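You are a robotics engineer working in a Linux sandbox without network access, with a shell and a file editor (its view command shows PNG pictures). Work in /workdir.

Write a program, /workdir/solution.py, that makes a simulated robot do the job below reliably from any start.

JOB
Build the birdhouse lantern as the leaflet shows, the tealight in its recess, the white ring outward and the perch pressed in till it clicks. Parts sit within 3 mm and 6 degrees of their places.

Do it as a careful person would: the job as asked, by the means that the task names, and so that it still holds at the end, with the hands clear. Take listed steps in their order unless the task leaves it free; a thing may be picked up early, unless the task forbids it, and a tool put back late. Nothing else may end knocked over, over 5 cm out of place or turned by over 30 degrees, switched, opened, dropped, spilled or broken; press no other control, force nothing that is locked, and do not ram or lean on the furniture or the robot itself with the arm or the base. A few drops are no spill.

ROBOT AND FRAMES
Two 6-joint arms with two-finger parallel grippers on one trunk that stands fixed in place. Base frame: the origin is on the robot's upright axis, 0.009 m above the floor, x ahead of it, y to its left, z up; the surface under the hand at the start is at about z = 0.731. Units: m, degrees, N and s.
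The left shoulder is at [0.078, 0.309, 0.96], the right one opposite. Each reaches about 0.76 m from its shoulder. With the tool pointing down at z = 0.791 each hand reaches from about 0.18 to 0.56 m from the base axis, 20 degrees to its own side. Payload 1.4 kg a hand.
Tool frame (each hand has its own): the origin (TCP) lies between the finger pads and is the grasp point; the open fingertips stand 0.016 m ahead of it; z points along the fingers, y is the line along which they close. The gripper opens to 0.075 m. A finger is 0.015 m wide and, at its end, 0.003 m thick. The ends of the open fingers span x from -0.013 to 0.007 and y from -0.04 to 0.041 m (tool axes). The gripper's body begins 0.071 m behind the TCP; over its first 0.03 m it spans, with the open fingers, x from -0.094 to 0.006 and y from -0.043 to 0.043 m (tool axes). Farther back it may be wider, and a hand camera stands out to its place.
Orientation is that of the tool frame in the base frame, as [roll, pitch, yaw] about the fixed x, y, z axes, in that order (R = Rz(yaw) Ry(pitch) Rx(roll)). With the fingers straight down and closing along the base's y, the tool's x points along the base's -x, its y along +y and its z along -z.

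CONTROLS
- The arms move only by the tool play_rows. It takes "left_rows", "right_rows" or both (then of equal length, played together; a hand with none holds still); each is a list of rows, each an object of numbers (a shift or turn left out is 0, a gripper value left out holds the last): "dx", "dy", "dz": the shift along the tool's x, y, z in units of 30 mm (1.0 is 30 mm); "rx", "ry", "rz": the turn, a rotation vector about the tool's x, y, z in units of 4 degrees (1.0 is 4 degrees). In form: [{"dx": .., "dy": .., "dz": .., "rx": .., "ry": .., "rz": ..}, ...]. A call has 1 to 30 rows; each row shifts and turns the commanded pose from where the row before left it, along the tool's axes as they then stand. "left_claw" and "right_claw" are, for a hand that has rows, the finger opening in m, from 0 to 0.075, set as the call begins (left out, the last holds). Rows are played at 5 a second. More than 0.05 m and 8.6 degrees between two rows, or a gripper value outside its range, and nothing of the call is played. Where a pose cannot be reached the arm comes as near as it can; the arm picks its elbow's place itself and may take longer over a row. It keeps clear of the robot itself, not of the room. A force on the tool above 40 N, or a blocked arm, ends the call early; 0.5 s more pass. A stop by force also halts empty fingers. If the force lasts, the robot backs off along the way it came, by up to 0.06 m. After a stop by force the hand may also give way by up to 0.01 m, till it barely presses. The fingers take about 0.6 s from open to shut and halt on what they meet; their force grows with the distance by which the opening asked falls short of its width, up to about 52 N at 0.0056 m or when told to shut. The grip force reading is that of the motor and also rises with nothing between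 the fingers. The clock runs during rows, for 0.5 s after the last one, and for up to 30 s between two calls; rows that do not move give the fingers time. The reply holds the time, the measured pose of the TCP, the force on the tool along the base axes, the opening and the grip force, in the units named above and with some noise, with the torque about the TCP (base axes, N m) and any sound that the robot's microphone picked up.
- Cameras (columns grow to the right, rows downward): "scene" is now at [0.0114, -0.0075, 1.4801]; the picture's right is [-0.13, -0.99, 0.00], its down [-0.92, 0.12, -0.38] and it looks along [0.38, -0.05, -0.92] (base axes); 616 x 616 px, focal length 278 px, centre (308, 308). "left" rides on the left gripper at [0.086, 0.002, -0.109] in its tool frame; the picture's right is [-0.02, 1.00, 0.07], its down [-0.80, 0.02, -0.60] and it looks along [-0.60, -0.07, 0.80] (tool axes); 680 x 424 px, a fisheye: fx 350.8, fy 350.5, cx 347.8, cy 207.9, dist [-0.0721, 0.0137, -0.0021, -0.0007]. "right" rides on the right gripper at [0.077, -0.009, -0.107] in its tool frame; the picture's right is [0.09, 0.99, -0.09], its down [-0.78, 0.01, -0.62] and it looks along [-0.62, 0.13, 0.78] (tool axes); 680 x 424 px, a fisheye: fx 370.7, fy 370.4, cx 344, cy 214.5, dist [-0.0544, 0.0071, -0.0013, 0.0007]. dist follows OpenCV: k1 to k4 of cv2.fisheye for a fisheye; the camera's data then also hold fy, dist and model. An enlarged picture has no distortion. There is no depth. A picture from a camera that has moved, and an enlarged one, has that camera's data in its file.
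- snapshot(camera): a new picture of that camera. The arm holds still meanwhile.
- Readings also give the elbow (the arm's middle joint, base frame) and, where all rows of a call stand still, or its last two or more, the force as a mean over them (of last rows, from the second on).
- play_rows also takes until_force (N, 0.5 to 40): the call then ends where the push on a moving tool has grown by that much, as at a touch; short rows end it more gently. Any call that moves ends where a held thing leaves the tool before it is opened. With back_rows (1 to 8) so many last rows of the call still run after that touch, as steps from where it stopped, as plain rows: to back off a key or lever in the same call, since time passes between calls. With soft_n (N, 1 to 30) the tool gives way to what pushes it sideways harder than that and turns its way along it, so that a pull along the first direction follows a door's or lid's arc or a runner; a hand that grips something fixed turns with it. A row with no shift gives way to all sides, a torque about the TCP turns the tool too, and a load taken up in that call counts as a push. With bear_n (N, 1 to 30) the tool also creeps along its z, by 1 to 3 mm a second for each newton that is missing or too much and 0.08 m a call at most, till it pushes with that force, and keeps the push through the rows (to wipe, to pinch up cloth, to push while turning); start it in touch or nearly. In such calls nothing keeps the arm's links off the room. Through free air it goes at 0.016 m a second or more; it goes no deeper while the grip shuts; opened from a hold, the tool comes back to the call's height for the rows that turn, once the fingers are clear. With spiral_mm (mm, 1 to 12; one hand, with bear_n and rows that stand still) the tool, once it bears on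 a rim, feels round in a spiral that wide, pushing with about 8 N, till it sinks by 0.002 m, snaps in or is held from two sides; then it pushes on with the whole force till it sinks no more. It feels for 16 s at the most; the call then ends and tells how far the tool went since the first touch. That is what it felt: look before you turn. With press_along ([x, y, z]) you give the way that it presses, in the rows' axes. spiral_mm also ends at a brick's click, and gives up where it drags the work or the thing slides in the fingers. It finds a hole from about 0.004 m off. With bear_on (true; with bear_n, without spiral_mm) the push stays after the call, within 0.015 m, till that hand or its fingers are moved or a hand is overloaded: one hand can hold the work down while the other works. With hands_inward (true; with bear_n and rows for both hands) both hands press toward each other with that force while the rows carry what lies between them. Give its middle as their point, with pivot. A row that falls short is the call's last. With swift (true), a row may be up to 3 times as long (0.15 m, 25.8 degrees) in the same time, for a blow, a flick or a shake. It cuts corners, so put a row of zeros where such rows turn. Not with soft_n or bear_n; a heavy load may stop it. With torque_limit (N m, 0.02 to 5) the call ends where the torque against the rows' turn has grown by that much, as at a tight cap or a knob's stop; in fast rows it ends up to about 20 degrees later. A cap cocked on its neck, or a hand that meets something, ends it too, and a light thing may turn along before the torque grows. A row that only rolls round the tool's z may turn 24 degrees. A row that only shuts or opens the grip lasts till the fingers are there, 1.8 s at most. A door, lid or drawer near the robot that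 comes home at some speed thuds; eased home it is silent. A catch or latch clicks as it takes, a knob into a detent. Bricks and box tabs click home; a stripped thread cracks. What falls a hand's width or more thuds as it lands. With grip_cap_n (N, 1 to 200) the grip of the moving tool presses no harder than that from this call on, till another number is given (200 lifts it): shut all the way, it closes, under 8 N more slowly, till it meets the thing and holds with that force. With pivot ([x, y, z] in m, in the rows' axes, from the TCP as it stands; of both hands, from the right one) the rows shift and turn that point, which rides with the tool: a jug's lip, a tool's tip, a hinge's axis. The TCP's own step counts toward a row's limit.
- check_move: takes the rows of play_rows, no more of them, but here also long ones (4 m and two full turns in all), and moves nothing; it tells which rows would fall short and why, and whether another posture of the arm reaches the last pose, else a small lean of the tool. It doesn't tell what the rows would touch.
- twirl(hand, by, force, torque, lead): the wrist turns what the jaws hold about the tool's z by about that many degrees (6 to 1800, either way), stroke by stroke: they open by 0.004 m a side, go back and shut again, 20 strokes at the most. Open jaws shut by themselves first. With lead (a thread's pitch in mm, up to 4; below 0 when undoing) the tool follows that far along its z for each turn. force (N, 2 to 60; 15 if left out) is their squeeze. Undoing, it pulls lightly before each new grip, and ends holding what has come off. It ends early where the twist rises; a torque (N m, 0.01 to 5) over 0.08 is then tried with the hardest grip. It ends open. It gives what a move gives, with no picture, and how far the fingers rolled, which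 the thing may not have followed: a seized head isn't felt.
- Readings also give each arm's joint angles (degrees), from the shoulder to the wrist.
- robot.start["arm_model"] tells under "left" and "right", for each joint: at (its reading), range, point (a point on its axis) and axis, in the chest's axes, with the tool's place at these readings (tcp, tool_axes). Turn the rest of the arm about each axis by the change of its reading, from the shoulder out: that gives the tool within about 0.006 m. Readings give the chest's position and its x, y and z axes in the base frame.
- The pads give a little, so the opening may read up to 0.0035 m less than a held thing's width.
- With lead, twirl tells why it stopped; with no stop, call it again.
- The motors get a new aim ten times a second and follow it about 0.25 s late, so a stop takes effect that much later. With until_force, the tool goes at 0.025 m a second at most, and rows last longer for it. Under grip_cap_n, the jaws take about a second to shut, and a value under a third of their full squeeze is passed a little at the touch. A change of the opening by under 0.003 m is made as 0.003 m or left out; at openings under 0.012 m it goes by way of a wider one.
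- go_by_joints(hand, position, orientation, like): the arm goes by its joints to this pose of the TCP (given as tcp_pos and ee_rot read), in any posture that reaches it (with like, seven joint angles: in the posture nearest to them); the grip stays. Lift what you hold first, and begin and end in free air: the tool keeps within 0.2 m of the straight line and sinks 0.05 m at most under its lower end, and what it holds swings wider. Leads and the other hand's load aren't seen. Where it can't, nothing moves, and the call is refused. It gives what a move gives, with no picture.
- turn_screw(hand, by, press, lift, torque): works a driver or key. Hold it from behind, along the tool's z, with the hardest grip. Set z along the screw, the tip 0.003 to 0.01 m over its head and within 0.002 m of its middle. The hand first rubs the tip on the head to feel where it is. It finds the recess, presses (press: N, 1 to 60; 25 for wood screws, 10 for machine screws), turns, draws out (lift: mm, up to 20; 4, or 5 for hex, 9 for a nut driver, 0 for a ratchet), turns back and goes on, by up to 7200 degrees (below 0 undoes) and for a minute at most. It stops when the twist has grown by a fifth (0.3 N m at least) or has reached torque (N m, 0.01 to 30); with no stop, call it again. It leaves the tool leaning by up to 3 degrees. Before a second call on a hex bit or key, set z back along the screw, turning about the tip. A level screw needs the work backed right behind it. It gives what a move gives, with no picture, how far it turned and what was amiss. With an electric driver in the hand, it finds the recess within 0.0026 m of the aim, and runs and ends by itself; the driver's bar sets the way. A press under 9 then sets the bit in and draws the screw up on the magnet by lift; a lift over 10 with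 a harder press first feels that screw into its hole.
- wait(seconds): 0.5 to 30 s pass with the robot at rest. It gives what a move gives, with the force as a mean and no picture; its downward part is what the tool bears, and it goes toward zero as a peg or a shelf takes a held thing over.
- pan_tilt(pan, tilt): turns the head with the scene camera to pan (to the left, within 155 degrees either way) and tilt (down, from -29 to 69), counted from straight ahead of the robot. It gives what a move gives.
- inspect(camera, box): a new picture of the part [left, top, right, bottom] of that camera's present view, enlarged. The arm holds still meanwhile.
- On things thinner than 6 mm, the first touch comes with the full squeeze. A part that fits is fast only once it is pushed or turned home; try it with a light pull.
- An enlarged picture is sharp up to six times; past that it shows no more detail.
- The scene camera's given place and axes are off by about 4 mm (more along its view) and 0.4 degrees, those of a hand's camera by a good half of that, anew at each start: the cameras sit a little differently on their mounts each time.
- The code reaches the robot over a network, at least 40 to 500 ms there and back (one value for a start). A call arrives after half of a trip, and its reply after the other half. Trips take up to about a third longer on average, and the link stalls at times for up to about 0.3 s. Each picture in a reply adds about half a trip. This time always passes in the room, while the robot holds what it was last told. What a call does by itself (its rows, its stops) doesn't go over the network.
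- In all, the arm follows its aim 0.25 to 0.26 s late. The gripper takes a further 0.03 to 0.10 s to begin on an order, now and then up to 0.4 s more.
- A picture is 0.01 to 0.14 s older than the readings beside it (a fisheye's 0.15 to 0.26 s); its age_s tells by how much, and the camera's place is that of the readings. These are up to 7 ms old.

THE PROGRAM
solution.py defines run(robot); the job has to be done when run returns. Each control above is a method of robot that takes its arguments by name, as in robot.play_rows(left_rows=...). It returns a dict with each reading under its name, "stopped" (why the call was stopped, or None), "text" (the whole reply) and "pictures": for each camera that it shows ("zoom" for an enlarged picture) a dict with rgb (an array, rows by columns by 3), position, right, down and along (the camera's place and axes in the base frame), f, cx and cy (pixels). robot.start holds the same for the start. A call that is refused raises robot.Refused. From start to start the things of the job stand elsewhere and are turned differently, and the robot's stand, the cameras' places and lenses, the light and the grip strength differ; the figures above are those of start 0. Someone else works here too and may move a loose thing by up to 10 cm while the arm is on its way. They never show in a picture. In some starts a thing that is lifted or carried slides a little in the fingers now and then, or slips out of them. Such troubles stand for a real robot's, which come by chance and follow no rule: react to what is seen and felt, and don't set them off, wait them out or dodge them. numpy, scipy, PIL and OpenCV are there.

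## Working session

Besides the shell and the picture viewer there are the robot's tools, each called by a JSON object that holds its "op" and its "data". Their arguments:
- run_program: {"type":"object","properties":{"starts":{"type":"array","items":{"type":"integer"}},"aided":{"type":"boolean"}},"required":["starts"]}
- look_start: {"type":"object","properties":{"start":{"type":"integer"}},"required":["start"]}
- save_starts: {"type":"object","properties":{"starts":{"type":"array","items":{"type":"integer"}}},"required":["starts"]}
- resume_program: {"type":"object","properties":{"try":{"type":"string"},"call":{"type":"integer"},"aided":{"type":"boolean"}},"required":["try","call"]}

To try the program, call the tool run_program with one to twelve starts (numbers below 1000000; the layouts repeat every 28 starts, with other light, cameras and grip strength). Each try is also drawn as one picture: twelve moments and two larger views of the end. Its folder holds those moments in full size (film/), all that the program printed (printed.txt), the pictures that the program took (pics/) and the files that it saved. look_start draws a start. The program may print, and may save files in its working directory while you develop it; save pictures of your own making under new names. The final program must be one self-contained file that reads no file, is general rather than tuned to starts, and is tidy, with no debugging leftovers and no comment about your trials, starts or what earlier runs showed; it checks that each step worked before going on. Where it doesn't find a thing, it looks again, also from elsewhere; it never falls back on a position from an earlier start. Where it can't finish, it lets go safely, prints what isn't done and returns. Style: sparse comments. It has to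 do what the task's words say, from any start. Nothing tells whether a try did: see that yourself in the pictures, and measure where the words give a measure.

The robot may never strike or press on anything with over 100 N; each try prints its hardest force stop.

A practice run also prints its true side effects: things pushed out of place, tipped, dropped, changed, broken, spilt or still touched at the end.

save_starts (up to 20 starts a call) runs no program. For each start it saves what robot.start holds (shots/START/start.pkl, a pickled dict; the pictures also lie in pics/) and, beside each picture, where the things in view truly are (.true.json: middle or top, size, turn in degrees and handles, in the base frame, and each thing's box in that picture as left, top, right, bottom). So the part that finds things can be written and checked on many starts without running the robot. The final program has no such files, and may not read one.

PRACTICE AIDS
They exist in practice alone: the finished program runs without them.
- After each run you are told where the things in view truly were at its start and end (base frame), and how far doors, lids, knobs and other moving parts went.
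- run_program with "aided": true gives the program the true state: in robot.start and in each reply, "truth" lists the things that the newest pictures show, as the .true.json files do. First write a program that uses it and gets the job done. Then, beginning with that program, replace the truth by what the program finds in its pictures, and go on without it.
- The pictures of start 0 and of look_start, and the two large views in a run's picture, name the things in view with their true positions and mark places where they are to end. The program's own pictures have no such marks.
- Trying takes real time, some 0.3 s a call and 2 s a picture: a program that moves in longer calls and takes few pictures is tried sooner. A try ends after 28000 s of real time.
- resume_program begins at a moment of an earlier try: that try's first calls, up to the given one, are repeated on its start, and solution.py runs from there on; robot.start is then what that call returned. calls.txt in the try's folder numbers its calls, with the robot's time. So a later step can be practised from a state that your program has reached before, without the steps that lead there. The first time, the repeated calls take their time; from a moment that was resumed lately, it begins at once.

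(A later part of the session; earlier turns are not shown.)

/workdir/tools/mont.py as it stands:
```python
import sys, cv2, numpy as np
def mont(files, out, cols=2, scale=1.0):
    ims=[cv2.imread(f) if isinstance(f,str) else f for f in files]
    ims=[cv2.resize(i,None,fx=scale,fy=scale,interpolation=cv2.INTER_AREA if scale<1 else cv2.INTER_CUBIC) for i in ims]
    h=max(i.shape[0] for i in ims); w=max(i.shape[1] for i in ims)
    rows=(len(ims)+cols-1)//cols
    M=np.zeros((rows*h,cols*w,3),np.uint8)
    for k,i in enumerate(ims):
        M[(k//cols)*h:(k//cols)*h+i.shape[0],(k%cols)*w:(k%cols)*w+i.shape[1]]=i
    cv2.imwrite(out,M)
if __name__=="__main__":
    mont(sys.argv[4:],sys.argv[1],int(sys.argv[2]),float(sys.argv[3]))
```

```bash
cd /workdir; python3 - <<'EOF'
import pickle,cv2,sys,numpy as np,json
sys.path.insert(0,'tools')
from mont import mont
ims=[]
for s in range(12,28):
    d=pickle.load(open(f'shots/{s}/start.pkl','rb'))
    p=d['pictures']['scene']
    xs=np.linspace(0.92,0.12,300); ys=np.linspace(0.6,-0.6,450)
    X,Y=np.meshgrid(xs,ys,indexing='ij')
    P=np.stack([X,Y,np.full_like(X,0.74)],-1)-p['position']
    z=P@p['along']; u=p['f']*(P@p['right'])/z+p['cx']; v=p['f']*(P@p['down'])/z+p['cy']
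    im=cv2.remap(p['rgb'][:,:,::-1].copy(),u.astype('f4'),v.astype('f4'),cv2.INTER_CUBIC)
    cv2.putText(im,str(s),(5,25),0,0.8,(0,0,255),2)
    ims.append(im)
mont(ims,'tmp/a.png',4)
for s in (0,28,56,84,1,29,57):
    d=json.load(open(f'shots/{s}/pics/000_scene.true.json'))
    print(s,[(t['name'][:6],t['centre'],t['yaw'],t['size'][0]) for t in d['things'] if t['name'] in ('birdhouse floor','corner post','entrance wall','roof','wooden bird','perch','battery tealight')])
for s in range(28):
  for c in ('scene','left','right'):
    d=json.load(open(f'shots/{s}/pics/000_{c}.true.json'))
    for t in d['things']:
        if t['name'] in ('leaflet','post rack') and s<12: print(s,c,t)
EOF
```

```text
0 [('birdho', [0.311, -0.108, 0.74], 170.0, 0.16), ('corner', [0.56, 0.193, 0.785], 153.0, 0.021), ('corner', [0.625, 0.167, 0.785], 159.0, 0.021), ('corner', [0.537, 0.134, 0.785], 69.0, 0.021), ('corner', [0.602, 0.108, 0.785], 162.0, 0.021), ('entran', [0.544, -0.217, 0.802], -112.0, 0.094), ('roof', [0.367, 0.125, 0.771], -35.0, 0.162), ('wooden', [0.588, -0.051, 0.757], -135.0, 0.054), ('batter', [0.311, -0.298, 0.751], 70.0, 0.04), ('perch', [0.327, -0.216, 0.738], -100.0, 0.017)]
28 [('birdho', [0.311, -0.108, 0.74], 170.0, 0.16), ('corner', [0.56, 0.193, 0.785], 153.0, 0.021), ('corner', [0.625, 0.168, 0.785], 159.0, 0.021), ('corner', [0.537, 0.134, 0.785], 69.0, 0.021), ('corner', [0.602, 0.108, 0.785], 162.0, 0.021), ('entran', [0.544, -0.217, 0.802], -112.0, 0.094), ('roof', [0.367, 0.125, 0.771], -35.0, 0.162), ('wooden', [0.588, -0.051, 0.757], -135.0, 0.054), ('batter', [0.311, -0.298, 0.751], 70.0, 0.04), ('perch', [0.328, -0.216, 0.738], -100.0, 0.017)]
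56 [('birdho', [0.311, -0.108, 0.74], 170.0, 0.16), ('corner', [0.56, 0.193, 0.785], 153.0, 0.021), ('corner', [0.625, 0.167, 0.785], 159.0, 0.021), ('corner', [0.537, 0.134, 0.785], 69.0, 0.021), ('corner', [0.602, 0.108, 0.785], 162.0, 0.021), ('entran', [0.544, -0.217, 0.802], -112.0, 0.094), ('roof', [0.367, 0.125, 0.771], -35.0, 0.162), ('wooden', [0.588, -0.051, 0.757], -135.0, 0.054), ('batter', [0.311, -0.298, 0.751], 70.0, 0.04), ('perch', [0.327, -0.216, 0.738], -100.0, 0.017)]
84 [('birdho', [0.311, -0.108, 0.74], 170.0, 0.16), ('corner', [0.56, 0.193, 0.785], 153.0, 0.021), ('corner', [0.625, 0.167, 0.785], 159.0, 0.021), ('corner', [0.537, 0.134, 0.785], 69.0, 0.021), ('corner', [0.602, 0.108, 0.785], 162.0, 0.021), ('entran', [0.544, -0.217, 0.802], -112.0, 0.094), ('roof', [0.367, 0.125, 0.771], -35.0, 0.162), ('wooden', [0.588, -0.051, 0.757], -135.0, 0.054), ('batter', [0.311, -0.298, 0.751], 70.0, 0.04), ('perch', [0.327, -0.216, 0.738], -100.0, 0.017)]
1 [('birdho', [0.312, 0.074, 0.741], -172.0, 0.161), ('corner', [0.413, 0.413, 0.786], -91.0, 0.021), ('corner', [0.484, 0.412, 0.786], 179.0, 0.021), ('corner', [0.413, 0.349, 0.786], 89.0, 0.021), ('corner', [0.483, 0.348, 0.786], 179.0, 0.021), ('entran', [0.566, 0.025, 0.804], -96.0, 0.094), ('roof', [0.258, 0.255, 0.773], 101.0, 0.163), ('wooden', [0.357, 0.3, 0.759], -86.0, 0.054), ('batter', [0.503, 0.152, 0.752], -139.0, 0.041), ('perch', [0.33, -0.057, 0.74], -73.0, 0.017)]
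29 [('birdho', [0.312, 0.074, 0.741], -172.0, 0.161), ('corner', [0.413, 0.413, 0.786], -91.0, 0.021), ('corner', [0.484, 0.412, 0.786], 179.0, 0.021), ('corner', [0.413, 0.349, 0.786], 89.0, 0.021), ('corner', [0.483, 0.348, 0.786], 179.0, 0.021), ('entran', [0.566, 0.025, 0.804], -96.0, 0.094), ('roof', [0.258, 0.255, 0.773], 101.0, 0.163), ('wooden', [0.357, 0.3, 0.759], -86.0, 0.054), ('batter', [0.503, 0.152, 0.752], -139.0, 0.041), ('perch', [0.33, -0.057, 0.74], -73.0, 0.017)]
57 [('birdho', [0.312, 0.074, 0.741], -172.0, 0.161), ('corner', [0.413, 0.413, 0.786], -91.0, 0.021), ('corner', [0.484, 0.412, 0.786], 179.0, 0.021), ('corner', [0.413, 0.349, 0.786], 89.0, 0.021), ('corner', [0.483, 0.348, 0.786], 179.0, 0.021), ('entran', [0.566, 0.025, 0.804], -96.0, 0.094), ('roof', [0.258, 0.255, 0.773], 101.0, 0.163), ('wooden', [0.357, 0.3, 0.759], -86.0, 0.054), ('batter', [0.503, 0.152, 0.752], -139.0, 0.041), ('perch', [0.33, -0.057, 0.74], -73.0, 0.017)]
1 scene {'name': 'post rack', 'centre': [0.448, 0.327, 0.741], 'size': [0.225, 0.118, 0.017], 'yaw': -91.0, 'tilt': 0, 'foot_top_z': [0.733, 0.75], 'box': [212, 258, 294, 307]}
1 left {'name': 'post rack', 'centre': [0.448, 0.327, 0.741], 'size': [0.225, 0.118, 0.017], 'yaw': -91.0, 'tilt': 0, 'foot_top_z': [0.733, 0.75], 'box': [295, 106, 526, 222]}
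1 right {'name': 'post rack', 'centre': [0.448, 0.327, 0.741], 'size': [0.225, 0.118, 0.017], 'yaw': -91.0, 'tilt': 0, 'foot_top_z': [0.733, 0.75], 'box': [611, 197, 673, 260]}
4 scene {'name': 'post rack', 'centre': [0.48, 0.185, 0.748], 'size': [0.198, 0.104, 0.015], 'yaw': -95.0, 'tilt': 0, 'foot_top_z': [0.74, 0.755], 'box': [224, 238, 299, 279]}
4 left {'name': 'post rack', 'centre': [0.48, 0.185, 0.748], 'size': [0.198, 0.104, 0.015], 'yaw': -95.0, 'tilt': 0, 'foot_top_z': [0.74, 0.755], 'box': [346, 186, 507, 263]}
4 right {'name': 'post rack', 'centre': [0.48, 0.185, 0.748], 'size': [0.198, 0.104, 0.015], 'yaw': -95.0, 'tilt': 0, 'foot_top_z': [0.74, 0.755], 'box': [616, 192, 681, 245]}
5 scene {'name': 'post rack', 'centre': [0.581, 0.256, 0.754], 'size': [0.215, 0.113, 0.016], 'yaw': -90.0, 'tilt': 0, 'foot_top_z': [0.745, 0.762], 'box': [217, 235, 292, 268]}
5 left {'name': 'post rack', 'centre': [0.581, 0.256, 0.754], 'size': [0.215, 0.113, 0.016], 'yaw': -90.0, 'tilt': 0, 'foot_top_z': [0.745, 0.762], 'box': [324, 244, 518, 328]}
5 right {'name': 'post rack', 'centre': [0.581, 0.256, 0.754], 'size': [0.215, 0.113, 0.016], 'yaw': -90.0, 'tilt': 0, 'foot_top_z': [0.745, 0.762], 'box': [619, 245, 693, 309]}
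6 scene {'name': 'leaflet', 'centre': [0.601, -0.375, 0.886], 'size': [0.444, 0.204, 0.281], 'yaw': -129.0, 'tilt': 0, 'foot_top_z': [0.746, 1.027], 'box': [308, 190, 486, 336]}
6 left {'name': 'leaflet', 'centre': [0.601, -0.375, 0.886], 'size': [0.444, 0.204, 0.281], 'yaw': -129.0, 'tilt': 0, 'foot_top_z': [0.746, 1.027], 'box': [-27, 240, 164, 471]}
6 right {'name': 'leaflet', 'centre': [0.601, -0.375, 0.886], 'size': [0.444, 0.204, 0.281], 'yaw': -129.0, 'tilt': 0, 'foot_top_z': [0.746, 1.027], 'box': [-23, 43, 408, 501]}
7 scene {'name': 'post rack', 'centre': [0.377, 0.209, 0.746], 'size': [0.2, 0.105, 0.015], 'yaw': 99.0, 'tilt': 0, 'foot_top_z': [0.738, 0.754], 'box': [211, 325, 274, 364]}
7 left {'name': 'post rack', 'centre': [0.377, 0.209, 0.746], 'size': [0.2, 0.105, 0.015], 'yaw': 99.0, 'tilt': 0, 'foot_top_z': [0.738, 0.754], 'box': [313, 30, 510, 178]}
7 right {'name': 'post rack', 'centre': [0.377, 0.209, 0.746], 'size': [0.2, 0.105, 0.015], 'yaw': 99.0, 'tilt': 0, 'foot_top_z': [0.738, 0.754], 'box': [585, 34, 712, 173]}
```

View /workdir/tmp/a.png

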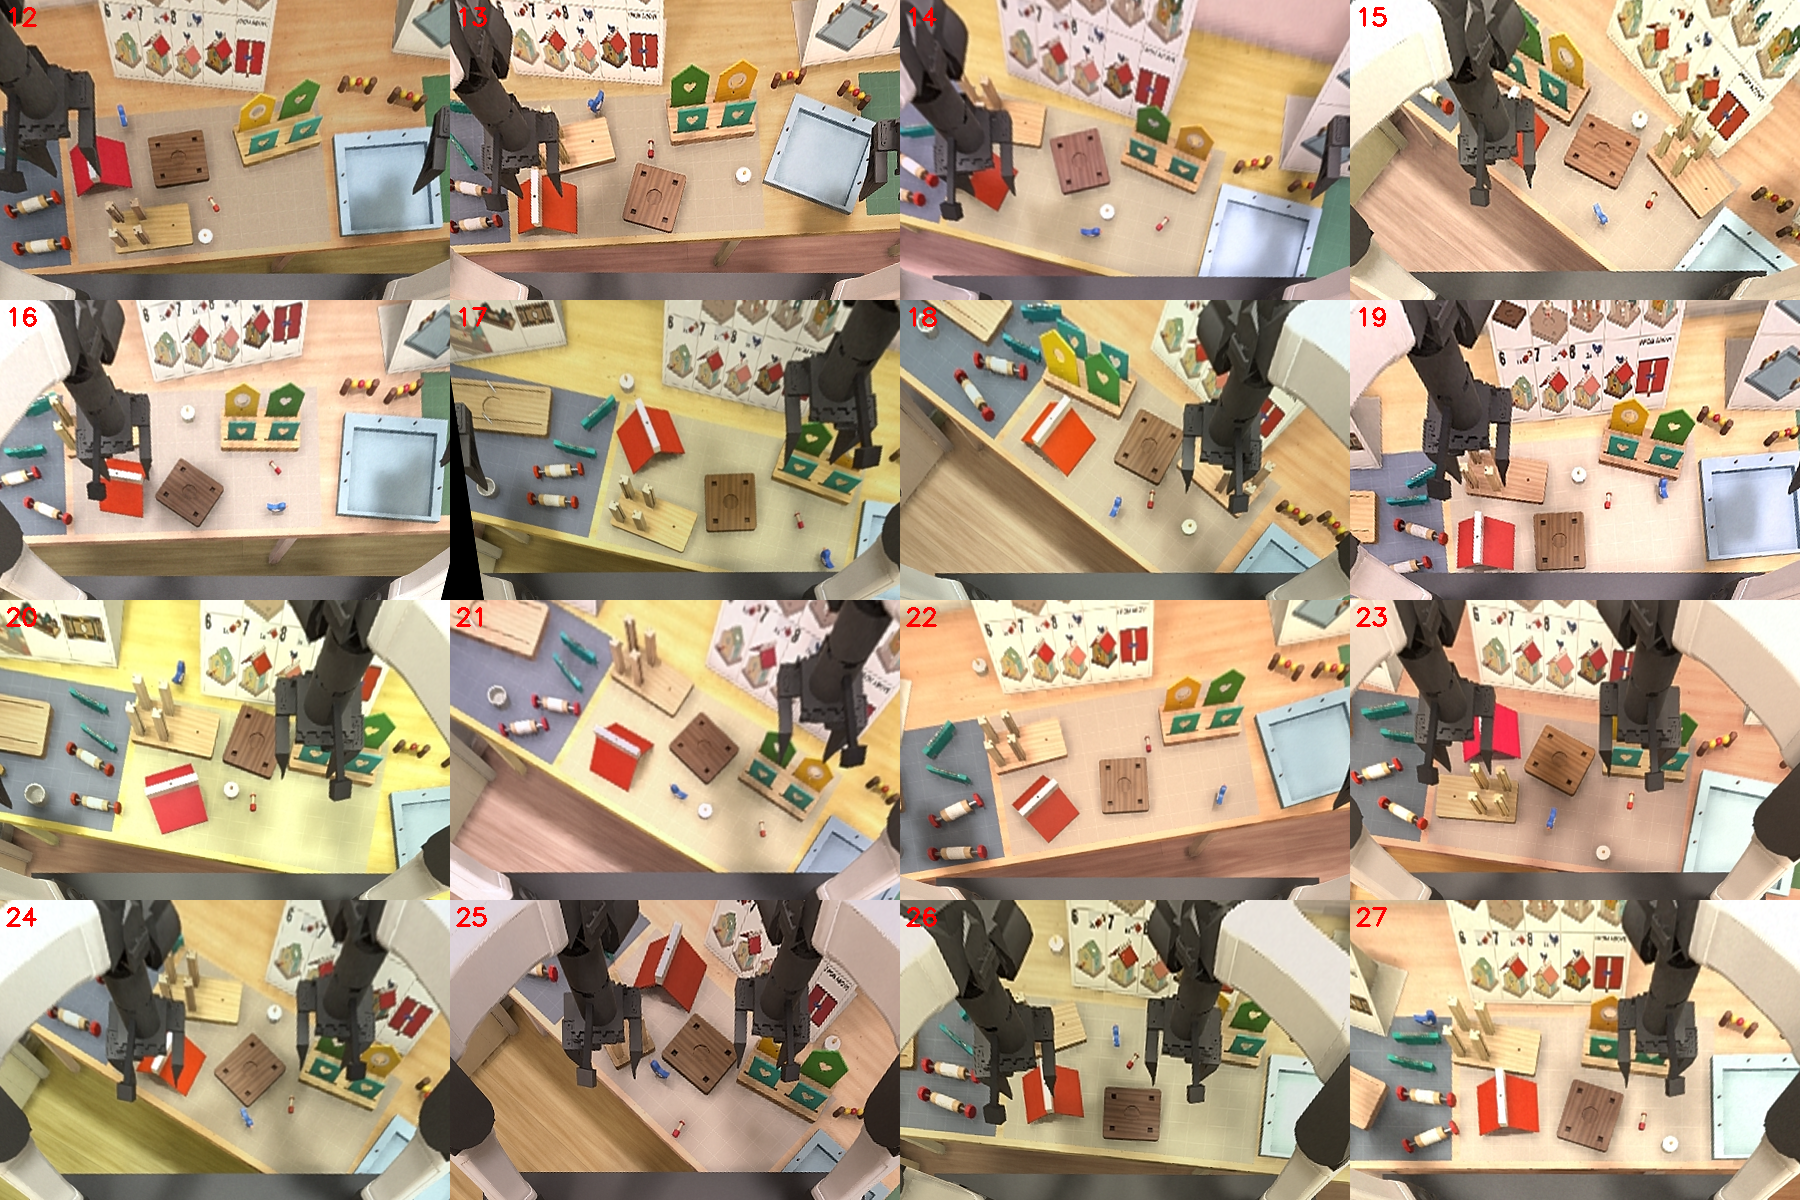

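```bash
cd /workdir
cat > solution.py <<'EOF'
import numpy as np
def run(robot):
    def show(tag,r):
        print(tag, r['time'], r['right_tcp_pos'], r['right_ee_rot'], r['right_wrist_force'], r['right_joint angles'], r['right_grip_width'], r['stopped'])
    r = robot.go_by_joints(hand="right", position=[0.35,-0.15,0.93], orientation=[180,0,180]); show('go',r)
    r = robot.play_rows(right_rows=[{}]); show('zero',r); print(r['text']); print(r['pictures'].keys())
    for i in range(3):
        r = robot.play_rows(right_rows=[{'dx':0}]); show('zero',r)
    for ax in ('dx','dy','dz'):
        for sg in (1,-1):
            for i in range(8):
                r = robot.play_rows(right_rows=[{ax:sg*0.5/30}]); show(f'{ax} {sg*0.5}',r)
    for ax in ('dx','dy','dz'):
        for sg in (1,-1):
            r = robot.play_rows(right_rows=[{ax:sg*10/30}]*4); show(f'{ax} {sg*40}',r)
            r = robot.wait(seconds=1); show('wait',r)
    for ax in ('rx','ry','rz'):
        for sg in (1,-1):
            r = robot.play_rows(right_rows=[{ax:sg*0.25}]); show(f'{ax} {sg}',r)
    r=robot.check_move(right_rows=[{'dx':-10}]); print(r)
    r=robot.pan_tilt(pan=0,tilt=58); print(r['text'][-300:], r['pictures'].keys())
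    r=robot.snapshot(camera='scene'); print({k:v for k,v in r['pictures']['scene'].items() if k!='rgb'}, r.keys())
    r=robot.inspect(camera='right',box=[200,50,500,350]); print(r['text'],{k:(v if k!='rgb' else v.shape) for k,v in r['pictures']['zoom'].items()})
    r=robot.inspect(camera='right',box=[0,0,680,424]); print(r['text'],{k:(v if k!='rgb' else v.shape) for k,v in r['pictures']['zoom'].items()})
    r=robot.inspect(camera='right',box=[400,0,600,124]); print(r['text'],{k:(v if k!='rgb' else v.shape) for k,v in r['pictures']['zoom'].items()})
    r=robot.snapshot(camera='right'); print({k:v for k,v in r['pictures']['right'].items() if k!='rgb'})
EOF
```

```text
(no output)
```

{"op": "run_program", "data": {"starts": [0]}}

```text
start 0: the program ran to its end; ended at 66 s after 78 calls; force stops 0; side effects: none; picture: runs/006_start0/film.png
truly, at the start (base frame, m): birdhouse floor middle [0.311, -0.108, 0.74], turned 170.0 degrees; corner post middle [0.56, 0.193, 0.785], turned 153.0 degrees; corner post middle [0.625, 0.167, 0.785], turned 159.0 degrees; corner post middle [0.537, 0.134, 0.785], turned 69.0 degrees; corner post middle [0.602, 0.108, 0.785], turned 162.0 degrees; entrance wall middle [0.544, -0.217, 0.802], turned -112.0 degrees; low wall middle [0.481, -0.191, 0.779], turned 68.0 degrees; low wall middle [0.436, -0.302, 0.779], turned 68.0 degrees; gable wall middle [0.499, -0.327, 0.802], turned -112.0 degrees; roof middle [0.367, 0.125, 0.771], turned -35.0 degrees; wooden bird middle [0.588, -0.051, 0.757], turned -135.0 degrees; battery tealight middle [0.311, -0.298, 0.751], turned 70.0 degrees; perch middle [0.327, -0.216, 0.738], turned -100.0 degrees; wall rack middle [0.492, -0.26, 0.741], turned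 -112.0 degrees; warp roller middle [0.344, 0.355, 0.747], turned 22.0 degrees; bead cup middle [0.382, 0.517, 0.742], turned -46.0 degrees
truly, at the end (base frame, m): birdhouse floor middle [0.311, -0.108, 0.74], turned 170.0 degrees; corner post middle [0.56, 0.193, 0.785], turned 153.0 degrees; corner post middle [0.625, 0.167, 0.785], turned 159.0 degrees; corner post middle [0.537, 0.134, 0.785], turned 69.0 degrees; corner post middle [0.602, 0.108, 0.785], turned 162.0 degrees; entrance wall middle [0.544, -0.217, 0.802], turned -112.0 degrees; low wall middle [0.481, -0.191, 0.779], turned 68.0 degrees; low wall middle [0.436, -0.302, 0.779], turned 68.0 degrees; gable wall middle [0.499, -0.327, 0.802], turned -112.0 degrees; roof middle [0.367, 0.125, 0.771], turned -35.0 degrees; wooden bird middle [0.588, -0.051, 0.757], turned -135.0 degrees; battery tealight middle [0.311, -0.298, 0.751], turned 70.0 degrees; perch middle [0.327, -0.216, 0.738], turned -100.0 degrees; wall rack middle [0.492, -0.26, 0.741], turned -112.0 degrees; warp roller middle [0.344, 0.355, 0.747], turned 22.0 degrees; bead cup middle [0.382, 0.517, 0.742], turned -46.0 degrees
5 None
rz 1 63.1 [0.3489, -0.1498, 0.9298] [-180.0, -0.3, 179.2] [3.4, 1.5, 0.5] [24.2, 21.4, 0.0, 90.5, 68.3, 89.9, 24.9] 0.075 None
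rz -1 63.9 [0.3489, -0.1497, 0.9295] [179.9, -0.3, 179.6] [-2.5, -0.7, -0.9] [24.2, 21.4, 0.0, 90.5, 68.3, 89.8, 24.5] 0.075 None
{'stopped': None, 'text': 'right hand would fall short: row 1 (row 1: joint 4 at its end (1 is at the shoulder); short by 0.178 m and 0.0 degrees; no clear posture reaches the last pose from here)', 'right hand would fall short': 'row 1 (row 1: joint 4 at its end (1 is at the shoulder); short by 0.178 m and 0.0 degrees; no clear posture reaches the last pose from here)', 'pictures': {}}
rque: [-0.01, -0.02, -0.02]
right_grip_width: 0.075
right_grasp_force: 0.1
right_joint angles: [24.2, 21.5, 0.0, 90.3, 68.4, 89.8, 24.4]
right_elbow: [0.166, -0.252, 1.206]
chest position: [0.0, 0.0001, 0.96]
chest axes: [[1.0, 0.0, 0.0], [0.0, 1.0, 0.0], [0.0, 0.0, 1.0]]
head pan, tilt: [0.0, 57.9] dict_keys([])
{'position': array([0.0237, 0.    , 1.4909]), 'right': array([ 4.e-04, -1.e+00,  0.e+00]), 'down': array([-8.472e-01, -3.000e-04, -5.312e-01]), 'along': array([ 5.312e-01,  2.000e-04, -8.472e-01]), 'f': 277.9, 'cx': 308.0, 'cy': 308.0, 'age_s': 0.041} dict_keys(['stopped', 'text', 'taken', 'pictures'])
1.94 times; it has an f, cx and cy of its own {'position': array([ 0.2723, -0.1575,  1.0375]), 'right': array([-0.0841,  0.9921,  0.0922]), 'down': array([0.7839, 0.0087, 0.6209]), 'along': array([ 0.6152,  0.1245, -0.7785]), 'f': 718.0, 'cx': 324.1, 'cy': 377.7, 'age_s': 0.181, 'rgb': (680, 680, 3)}
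0.43 times; it has an f, cx and cy of its own {'position': array([ 0.2723, -0.1575,  1.0375]), 'right': array([-0.0841,  0.9921,  0.0922]), 'down': array([0.7839, 0.0087, 0.6209]), 'along': array([ 0.6152,  0.1245, -0.7785]), 'f': 158.5, 'cx': 339.9, 'cy': 339.9, 'age_s': 0.167, 'rgb': (680, 680, 3)}
2.04 times; it has an f, cx and cy of its own {'position': array([ 0.2723, -0.1575,  1.0375]), 'right': array([-0.0841,  0.9921,  0.0922]), 'down': array([0.7839, 0.0087, 0.6209]), 'along': array([ 0.6152,  0.1245, -0.7785]), 'f': 758.0, 'cx': -118.4, 'cy': 770.2, 'age_s': 0.153, 'rgb': (680, 680, 3)}
{'position': array([ 0.2723, -0.1575,  1.0375]), 'right': array([-0.0841,  0.9921,  0.0922]), 'down': array([0.7839, 0.0087, 0.6209]), 'along': array([ 0.6152,  0.1245, -0.7785]), 'f': 370.7, 'cx': 344.0, 'cy': 214.5, 'fy': 370.4, 'dist': array([-0.0544,  0.0071, -0.0013,  0.0007]), 'model': 'fisheye', 'age_s': 0.173}
```

```bash
cd /workdir; grep -E "^(go|zero|d[xyz]|r[xyz] |wait|dict)" runs/006_start0/printed.txt | sed -e 's/\[2[0-9]\.[0-9], .*//' ; ls runs/006_start0/pics | head -20
```

```text
go 1.0 [0.3495, -0.1506, 0.9302] [179.8, -0.2, -179.8] [-2.7, -1.8, -0.5] 
zero 1.7 [0.3489, -0.1495, 0.9304] [179.8, -0.2, -179.7] [-1.8, -1.1, -0.9] 
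dict_keys([])
zero 2.5 [0.3489, -0.1495, 0.9304] [179.8, -0.2, -179.7] [-1.5, -0.7, -0.4] 
zero 3.3 [0.3489, -0.1495, 0.9304] [179.8, -0.2, -179.7] [-1.6, -1.2, -1.2] 
zero 4.1 [0.3489, -0.1495, 0.9304] [179.8, -0.2, -179.7] [-2.6, -1.7, -0.6] 
dx 0.5 4.9 [0.3489, -0.1495, 0.9304] [179.8, -0.2, -179.7] [-2.0, -2.5, 0.1] 
dx 0.5 5.6 [0.3489, -0.1495, 0.9304] [179.8, -0.2, -179.7] [-1.1, -1.1, -1.5] 
dx 0.5 6.4 [0.3479, -0.1497, 0.9294] [179.8, -0.4, -179.7] [2.8, 0.3, 0.7] 
dx 0.5 7.2 [0.3468, -0.1495, 0.9289] [179.9, -0.5, -179.7] [2.9, 1.0, 0.6] 
dx 0.5 8.0 [0.3468, -0.1495, 0.9289] [179.9, -0.5, -179.7] [3.0, 1.4, 0.4] 
dx 0.5 8.8 [0.3462, -0.1492, 0.9298] [179.8, -0.4, -179.8] [4.3, 0.5, -1.0] 
dx 0.5 9.5 [0.3463, -0.1492, 0.9298] [179.8, -0.4, -179.8] [3.8, 0.4, 0.9] 
dx 0.5 10.3 [0.3458, -0.1498, 0.9302] [179.8, -0.4, -179.8] [4.0, 0.2, 0.4] 
dx -0.5 11.1 [0.3458, -0.1497, 0.93] [179.8, -0.4, -179.8] [0.1, 0.0, -1.2] 
dx -0.5 11.9 [0.3458, -0.1497, 0.93] [179.8, -0.4, -179.8] [0.6, -0.4, 0.2] 
dx -0.5 12.7 [0.3467, -0.1493, 0.9305] [179.8, -0.3, -179.8] [-2.5, -1.5, -0.8] 
dx -0.5 13.4 [0.3467, -0.1493, 0.9305] [179.8, -0.3, -179.8] [-1.5, -1.0, -0.6] 
dx -0.5 14.2 [0.3472, -0.1494, 0.9298] [179.8, -0.3, -179.8] [-3.3, -2.0, -0.2] 
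dx -0.5 15.0 [0.3483, -0.1489, 0.9303] [179.7, -0.2, -179.8] [-2.4, -2.1, -1.4] 
dx -0.5 15.8 [0.3484, -0.1488, 0.9303] [179.7, -0.2, -179.8] [-3.1, -1.5, -1.4] 
dx -0.5 16.6 [0.3496, -0.1493, 0.9307] [179.7, -0.1, 180.0] [-3.9, -0.8, -1.1] 
dy 0.5 17.3 [0.3496, -0.1493, 0.9307] [179.7, -0.1, 180.0] [-2.9, -1.0, -1.2] 
dy 0.5 18.1 [0.3491, -0.1484, 0.9306] [179.7, -0.1, -179.8] [-2.0, -1.8, 0.1] 
dy 0.5 18.9 [0.3497, -0.1481, 0.93] [179.7, -0.1, -179.8] [-2.9, -2.3, -0.7] 
dy 0.5 19.7 [0.3497, -0.1481, 0.9301] [179.7, -0.1, -179.8] [-2.6, -1.8, -1.3] 
dy 0.5 20.5 [0.3494, -0.1477, 0.9302] [179.7, -0.1, -179.8] [-2.7, -0.8, -0.4] 
dy 0.5 21.2 [0.3504, -0.147, 0.9303] [179.7, -0.1, -179.8] [-3.4, -2.2, -0.6] 
dy 0.5 22.0 [0.3506, -0.1465, 0.9311] [179.6, 0.0, -179.8] [-2.8, -2.1, -1.5] 
dy 0.5 22.8 [0.3502, -0.146, 0.9303] [179.7, -0.1, -179.8] [-4.3, -2.1, -0.3] 
dy -0.5 23.6 [0.3502, -0.1461, 0.9304] [179.7, -0.1, -179.8] [-0.2, -0.6, -0.7] 
dy -0.5 24.4 [0.3502, -0.1461, 0.9304] [179.7, -0.1, -179.8] [-0.1, -0.5, 0.4] 
dy -0.5 25.1 [0.3505, -0.1469, 0.9304] [179.7, -0.1, -179.9] [2.1, 0.7, 0.5] 
dy -0.5 25.9 [0.3505, -0.1469, 0.9304] [179.7, -0.1, -179.9] [1.4, 1.4, 1.1] 
dy -0.5 26.7 [0.35, -0.1476, 0.9302] [179.7, -0.2, -180.0] [2.5, 1.2, -0.2] 
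dy -0.5 27.5 [0.35, -0.1476, 0.9302] [179.7, -0.2, -180.0] [3.1, 1.7, 0.5] 
dy -0.5 28.3 [0.3498, -0.1483, 0.9294] [179.8, -0.3, 179.9] [2.6, 1.2, 0.3] 
dy -0.5 29.1 [0.3498, -0.1483, 0.9294] [179.8, -0.3, 179.9] [2.4, 1.5, -0.1] 
dz 0.5 29.8 [0.3498, -0.1483, 0.9294] [179.8, -0.3, 179.9] [3.5, 2.3, 0.4] 
dz 0.5 30.6 [0.3496, -0.149, 0.9285] [179.8, -0.3, 179.8] [1.6, 1.4, 1.6] 
dz 0.5 31.4 [0.3496, -0.149, 0.9285] [179.8, -0.4, 179.8] [2.2, 0.4, 1.1] 
dz 0.5 32.2 [0.3496, -0.149, 0.9285] [179.8, -0.4, 179.8] [1.2, 1.4, 1.0] 
dz 0.5 33.0 [0.3495, -0.1492, 0.9278] [179.8, -0.4, 179.8] [2.2, 1.6, 1.0] 
dz 0.5 33.7 [0.3487, -0.149, 0.9267] [179.9, -0.4, 179.8] [2.5, 1.2, 0.1] 
dz 0.5 34.5 [0.3487, -0.149, 0.9267] [179.9, -0.4, 179.8] [1.2, 1.6, 0.2] 
dz 0.5 35.3 [0.3488, -0.1494, 0.9254] [179.9, -0.5, 179.8] [2.8, 2.1, 0.3] 
dz -0.5 36.1 [0.3487, -0.1495, 0.9254] [179.9, -0.5, 179.8] [3.0, 0.9, -0.6] 
dz -0.5 36.9 [0.3487, -0.1495, 0.9258] [179.9, -0.4, 179.8] [2.0, 2.6, 0.1] 
dz -0.5 37.6 [0.3487, -0.1495, 0.9258] [179.9, -0.4, 179.8] [2.5, 0.7, 0.5] 
dz -0.5 38.4 [0.3486, -0.1492, 0.9265] [179.8, -0.4, 179.8] [-0.1, -0.2, -1.1] 
dz -0.5 39.2 [0.3491, -0.1485, 0.9273] [179.8, -0.3, 179.9] [-1.0, -0.5, -1.4] 
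dz -0.5 40.0 [0.3499, -0.1485, 0.9283] [179.8, -0.2, 179.9] [-0.6, -0.7, -1.9] 
dz -0.5 40.8 [0.3499, -0.1485, 0.9283] [179.8, -0.2, 179.9] [-0.3, -1.4, -1.0] 
dz -0.5 41.5 [0.3498, -0.1492, 0.9293] [179.8, -0.2, 179.8] [-0.4, 0.0, -1.5] 
dx 40 42.9 [0.3096, -0.1502, 0.9295] [179.9, -0.5, -179.8] [3.4, 0.3, 0.3] 
wait 44.5 [0.3095, -0.1502, 0.9295] [179.9, -0.5, -179.8] [3.1, 0.8, 1.1] 
dx -40 45.9 [0.3496, -0.1488, 0.9298] [179.7, 0.0, 179.7] [-3.9, -1.1, -1.1] 
wait 47.4 [0.3497, -0.1487, 0.9297] [179.7, 0.0, 179.7] [-2.6, -1.1, -0.1] 
dy 40 48.8 [0.3499, -0.11, 0.9307] [179.7, 0.0, -179.7] [-2.9, -2.7, -0.6] 
wait 50.4 [0.3499, -0.1099, 0.9307] [179.6, 0.0, -179.7] [-3.5, -2.1, -0.9] 
dy -40 51.8 [0.3487, -0.1489, 0.9291] [180.0, -0.5, 179.7] [3.4, 2.2, 0.5] 
wait 53.3 [0.3486, -0.1489, 0.929] [180.0, -0.5, 179.7] [4.1, 1.1, 0.2] 
dz 40 54.7 [0.3488, -0.149, 0.8914] [179.8, -0.1, 179.7] [0.1, 0.0, 1.2] 
wait 56.3 [0.3488, -0.1491, 0.8914] [179.8, -0.1, 179.7] [-0.3, -1.1, 1.1] 
dz -40 57.7 [0.3491, -0.149, 0.9281] [179.9, -0.3, 179.8] [-0.4, -0.8, -2.3] 
wait 59.2 [0.3491, -0.149, 0.928] [179.9, -0.3, 179.8] [1.1, 0.5, -1.8] 
rx 1 60.0 [0.3501, -0.1497, 0.9296] [-179.3, 0.1, 179.9] [-2.6, -2.0, -1.5] 
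rx -1 60.8 [0.3501, -0.1504, 0.9291] [-179.6, 0.0, 179.7] [3.8, 1.3, 0.5] 
ry 1 61.6 [0.3506, -0.1498, 0.9305] [-180.0, -0.7, 179.8] [-5.1, -0.8, -1.5] 
ry -1 62.4 [0.3492, -0.1499, 0.9296] [-180.0, -0.3, -180.0] [4.0, 1.6, 0.7] 
rz 1 63.1 [0.3489, -0.1498, 0.9298] [-180.0, -0.3, 179.2] [3.4, 1.5, 0.5] 
rz -1 63.9 [0.3489, -0.1497, 0.9295] [179.9, -0.3, 179.6] [-2.5, -0.7, -0.9] 
000_left.json
000_left.png
000_right.json
000_right.png
000_scene.json
000_scene.png
085_scene.json
085_scene.png
086_zoom.json
086_zoom.png
087_zoom.json
087_zoom.png
088_zoom.json
088_zoom.png
089_right.json
089_right.png
```

```bash
cd /workdir; mkdir -p src; python3 - <<'EOF'
import pickle,numpy as np
from scipy.spatial.transform import Rotation as Ro
np.set_printoptions(precision=4,suppress=True,linewidth=200)
# bring model to a reference configuration
ref=np.array([0,0,0,90,90,90,0.])
acc={'left':[], 'right':[]}
for s in range(28):
    d=pickle.load(open(f'shots/{s}/start.pkl','rb'))
    for h in acc:
        m=d['arm_model'][h]
        T=np.eye(4); pts=[];ax=[]
        for j in range(7):
            p=np.array(m['point'][j]);a=np.array(m['axis'][j])
            pts.append(T[:3,:3]@p+T[:3,3]); ax.append(T[:3,:3]@a)
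            R=Ro.from_rotvec(a*np.radians(ref[j]-m['at'][j])).as_matrix()
            E=np.eye(4);E[:3,:3]=R;E[:3,3]=p-R@p
            T=T@E
        tcp=T[:3,:3]@np.array(m['tcp'])+T[:3,3]
        A=(T[:3,:3]@np.array(m['tool_axes']).T).T
        acc[h].append(np.vstack([pts,[tcp],ax,A]))
for h in acc:
    a=np.array(acc[h]); print(h); print(np.hstack([a.mean(0),a.std(0)]))
# camera mounts
for s in range(14):
    d=pickle.load(open(f'shots/{s}/start.pkl','rb'))
    out=[]
    for h in acc:
        p=d['pictures'][h]; R=Ro.from_euler('xyz',d[h+'_ee_rot'],degrees=True).as_matrix()
        out+= [R.T@(p['position']-d[h+'_tcp_pos']),R.T@p['along'],p['f']]
    p=d['pictures']['scene']
    print(s,*out,p['f'],p['position'],d['head pan, tilt'],p['rgb'].shape)
EOF
```

```text
left
[[ 0.06    0.3    -0.0409  0.      0.      0.    ]
 [ 0.08    0.3    -0.      0.      0.      0.    ]
 [ 0.08    0.3    -0.      0.      0.      0.    ]
 [ 0.08    0.3     0.264   0.      0.      0.    ]
 [ 0.325   0.3     0.324   0.      0.      0.    ]
 [ 0.3645  0.3     0.25    0.      0.      0.    ]
 [ 0.325   0.3     0.2147  0.      0.      0.    ]
 [ 0.281   0.3     0.0837  0.      0.      0.    ]
 [ 0.      0.     -1.      0.      0.      0.    ]
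 [ 0.      1.      0.      0.0001  0.      0.    ]
 [ 0.      0.      0.      0.      0.      0.    ]
 [ 0.      1.     -0.      0.0001  0.      0.    ]
 [ 0.      1.     -0.      0.0001  0.      0.    ]
 [ 1.     -0.      0.      0.      0.0001  0.0001]
 [-0.     -0.      1.      0.0001  0.0001  0.    ]
 [-1.      0.      0.      0.      0.0001  0.0001]
 [ 0.      1.      0.      0.0001  0.      0.0001]
 [ 0.      0.     -1.      0.0001  0.0001  0.    ]]
right
[[ 0.06   -0.3    -0.0409  0.      0.      0.    ]
 [ 0.08   -0.3    -0.      0.      0.      0.    ]
 [ 0.08   -0.3    -0.      0.      0.      0.    ]
 [ 0.08   -0.3     0.264   0.      0.      0.    ]
 [ 0.325  -0.3     0.324   0.      0.      0.    ]
 [ 0.3645 -0.3     0.25    0.      0.      0.    ]
 [ 0.325  -0.3     0.2147  0.      0.      0.    ]
 [ 0.281  -0.3     0.0837  0.      0.      0.    ]
 [ 0.      0.      1.      0.      0.      0.    ]
 [ 0.      1.      0.      0.0001  0.      0.    ]
 [ 0.      0.      0.      0.      0.      0.    ]
 [ 0.      1.      0.      0.0001  0.      0.    ]
 [ 0.      1.      0.      0.0001  0.      0.    ]
 [-1.      0.     -0.      0.      0.0001  0.0001]
 [ 0.      0.     -1.      0.0001  0.0001  0.    ]
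 [-1.     -0.     -0.      0.      0.0001  0.0001]
 [-0.      1.      0.      0.0001  0.      0.    ]
 [ 0.      0.     -1.      0.0001  0.0001  0.    ]]
0 [ 0.0856  0.0025 -0.1101] [-0.6033 -0.067   0.7947] 350.8 [ 0.0777 -0.0082 -0.1069] [-0.6178  0.1247  0.7763] 370.7 277.9 [ 0.0114 -0.0075  1.4801] [-7.4, 67.6] (616, 616, 3)
1 [ 0.0828  0.0062 -0.1092] [-0.6145 -0.1256  0.7788] 363.4 [ 0.0809 -0.0046 -0.1094] [-0.6431  0.0441  0.7645] 377.4 286.6 [0.0164 0.0196 1.4867] [17.4, 61.6] (616, 616, 3)
2 [ 0.0792  0.0054 -0.1087] [-0.6082 -0.0347  0.7931] 371.6 [ 0.0795 -0.0117 -0.1102] [-0.6193  0.0215  0.785 ] 355.6 301.7 [ 0.0276 -0.008   1.4961] [-6.3, 53.8] (616, 616, 3)
3 [ 0.0788  0.0058 -0.1072] [-0.586  -0.1259  0.8005] 355.4 [ 0.0776 -0.0117 -0.1084] [-0.6625  0.1111  0.7407] 356.6 307.8 [ 0.0145 -0.0017  1.4823] [-1.7, 65.6] (616, 616, 3)
4 [ 0.0784  0.0111 -0.1118] [-0.5804 -0.085   0.8098] 375.2 [ 0.0811 -0.0008 -0.1059] [-0.6325  0.1092  0.7669] 382.6 303.2 [0.0129 0.0065 1.4803] [6.3, 66.7] (616, 616, 3)
5 [ 0.0811  0.0123 -0.1074] [-0.5597 -0.0586  0.8265] 384.6 [ 0.0813 -0.008  -0.111 ] [-0.6378  0.0369  0.7693] 385.9 300.5 [0.0175 0.0094 1.4855] [8.4, 62.6] (616, 616, 3)
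6 [ 0.0786  0.0074 -0.1117] [-0.5391 -0.1206  0.8336] 367.1 [ 0.0831 -0.0117 -0.1081] [-0.5895 -0.0038  0.8077] 381.8 273.9 [ 0.0269 -0.0135  1.4963] [-10.5, 53.7] (616, 616, 3)
7 [ 0.0789  0.0069 -0.1122] [-0.5598 -0.1049  0.8219] 376.9 [ 0.0763 -0.0097 -0.1064] [-0.5433 -0.0075  0.8395] 369.9 239.0 [ 0.0249 -0.0017  1.4924] [-1.4, 56.8] (616, 616, 3)
8 [ 0.084   0.0049 -0.1096] [-0.662  -0.1115  0.7412] 386.3 [ 0.0838 -0.0117 -0.1102] [-0.6602  0.0115  0.751 ] 358.1 247.1 [0.0265 0.005  1.4944] [4.0, 55.1] (616, 616, 3)
9 [ 0.0784  0.0083 -0.1101] [-0.5389 -0.0758  0.8388] 355.9 [ 0.0822 -0.0013 -0.1088] [-0.6297  0.1324  0.7655] 377.8 281.6 [0.0189 0.0326 1.4911] [26.7, 56.3] (616, 616, 3)
10 [ 0.0822  0.0104 -0.1105] [-0.6306 -0.1138  0.7677] 363.8 [ 0.0785 -0.0122 -0.1097] [-0.6538  0.0149  0.7566] 363.6 304.3 [0.029  0.0153 1.4994] [11.5, 51.3] (616, 616, 3)
11 [ 0.0795  0.0037 -0.1114] [-0.5643  0.0106  0.8255] 394.5 [ 0.0834 -0.002  -0.1115] [-0.5436  0.0148  0.8393] 368.8 306.5 [ 0.028  -0.0156  1.4971] [-11.9, 52.7] (616, 616, 3)
12 [ 0.0864  0.0089 -0.1114] [-0.621  -0.0345  0.783 ] 370.9 [ 0.0848 -0.0109 -0.1091] [-0.5957  0.0606  0.8009] 346.1 304.4 [0.0156 0.0125 1.4843] [11.5, 63.7] (616, 616, 3)
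13 [ 0.081   0.0096 -0.1093] [-0.5504 -0.0646  0.8324] 370.2 [ 0.0806 -0.0034 -0.1102] [-0.652   0.0455  0.7568] 391.4 302.1 [0.016  0.0158 1.4853] [14.2, 62.8] (616, 616, 3)
```

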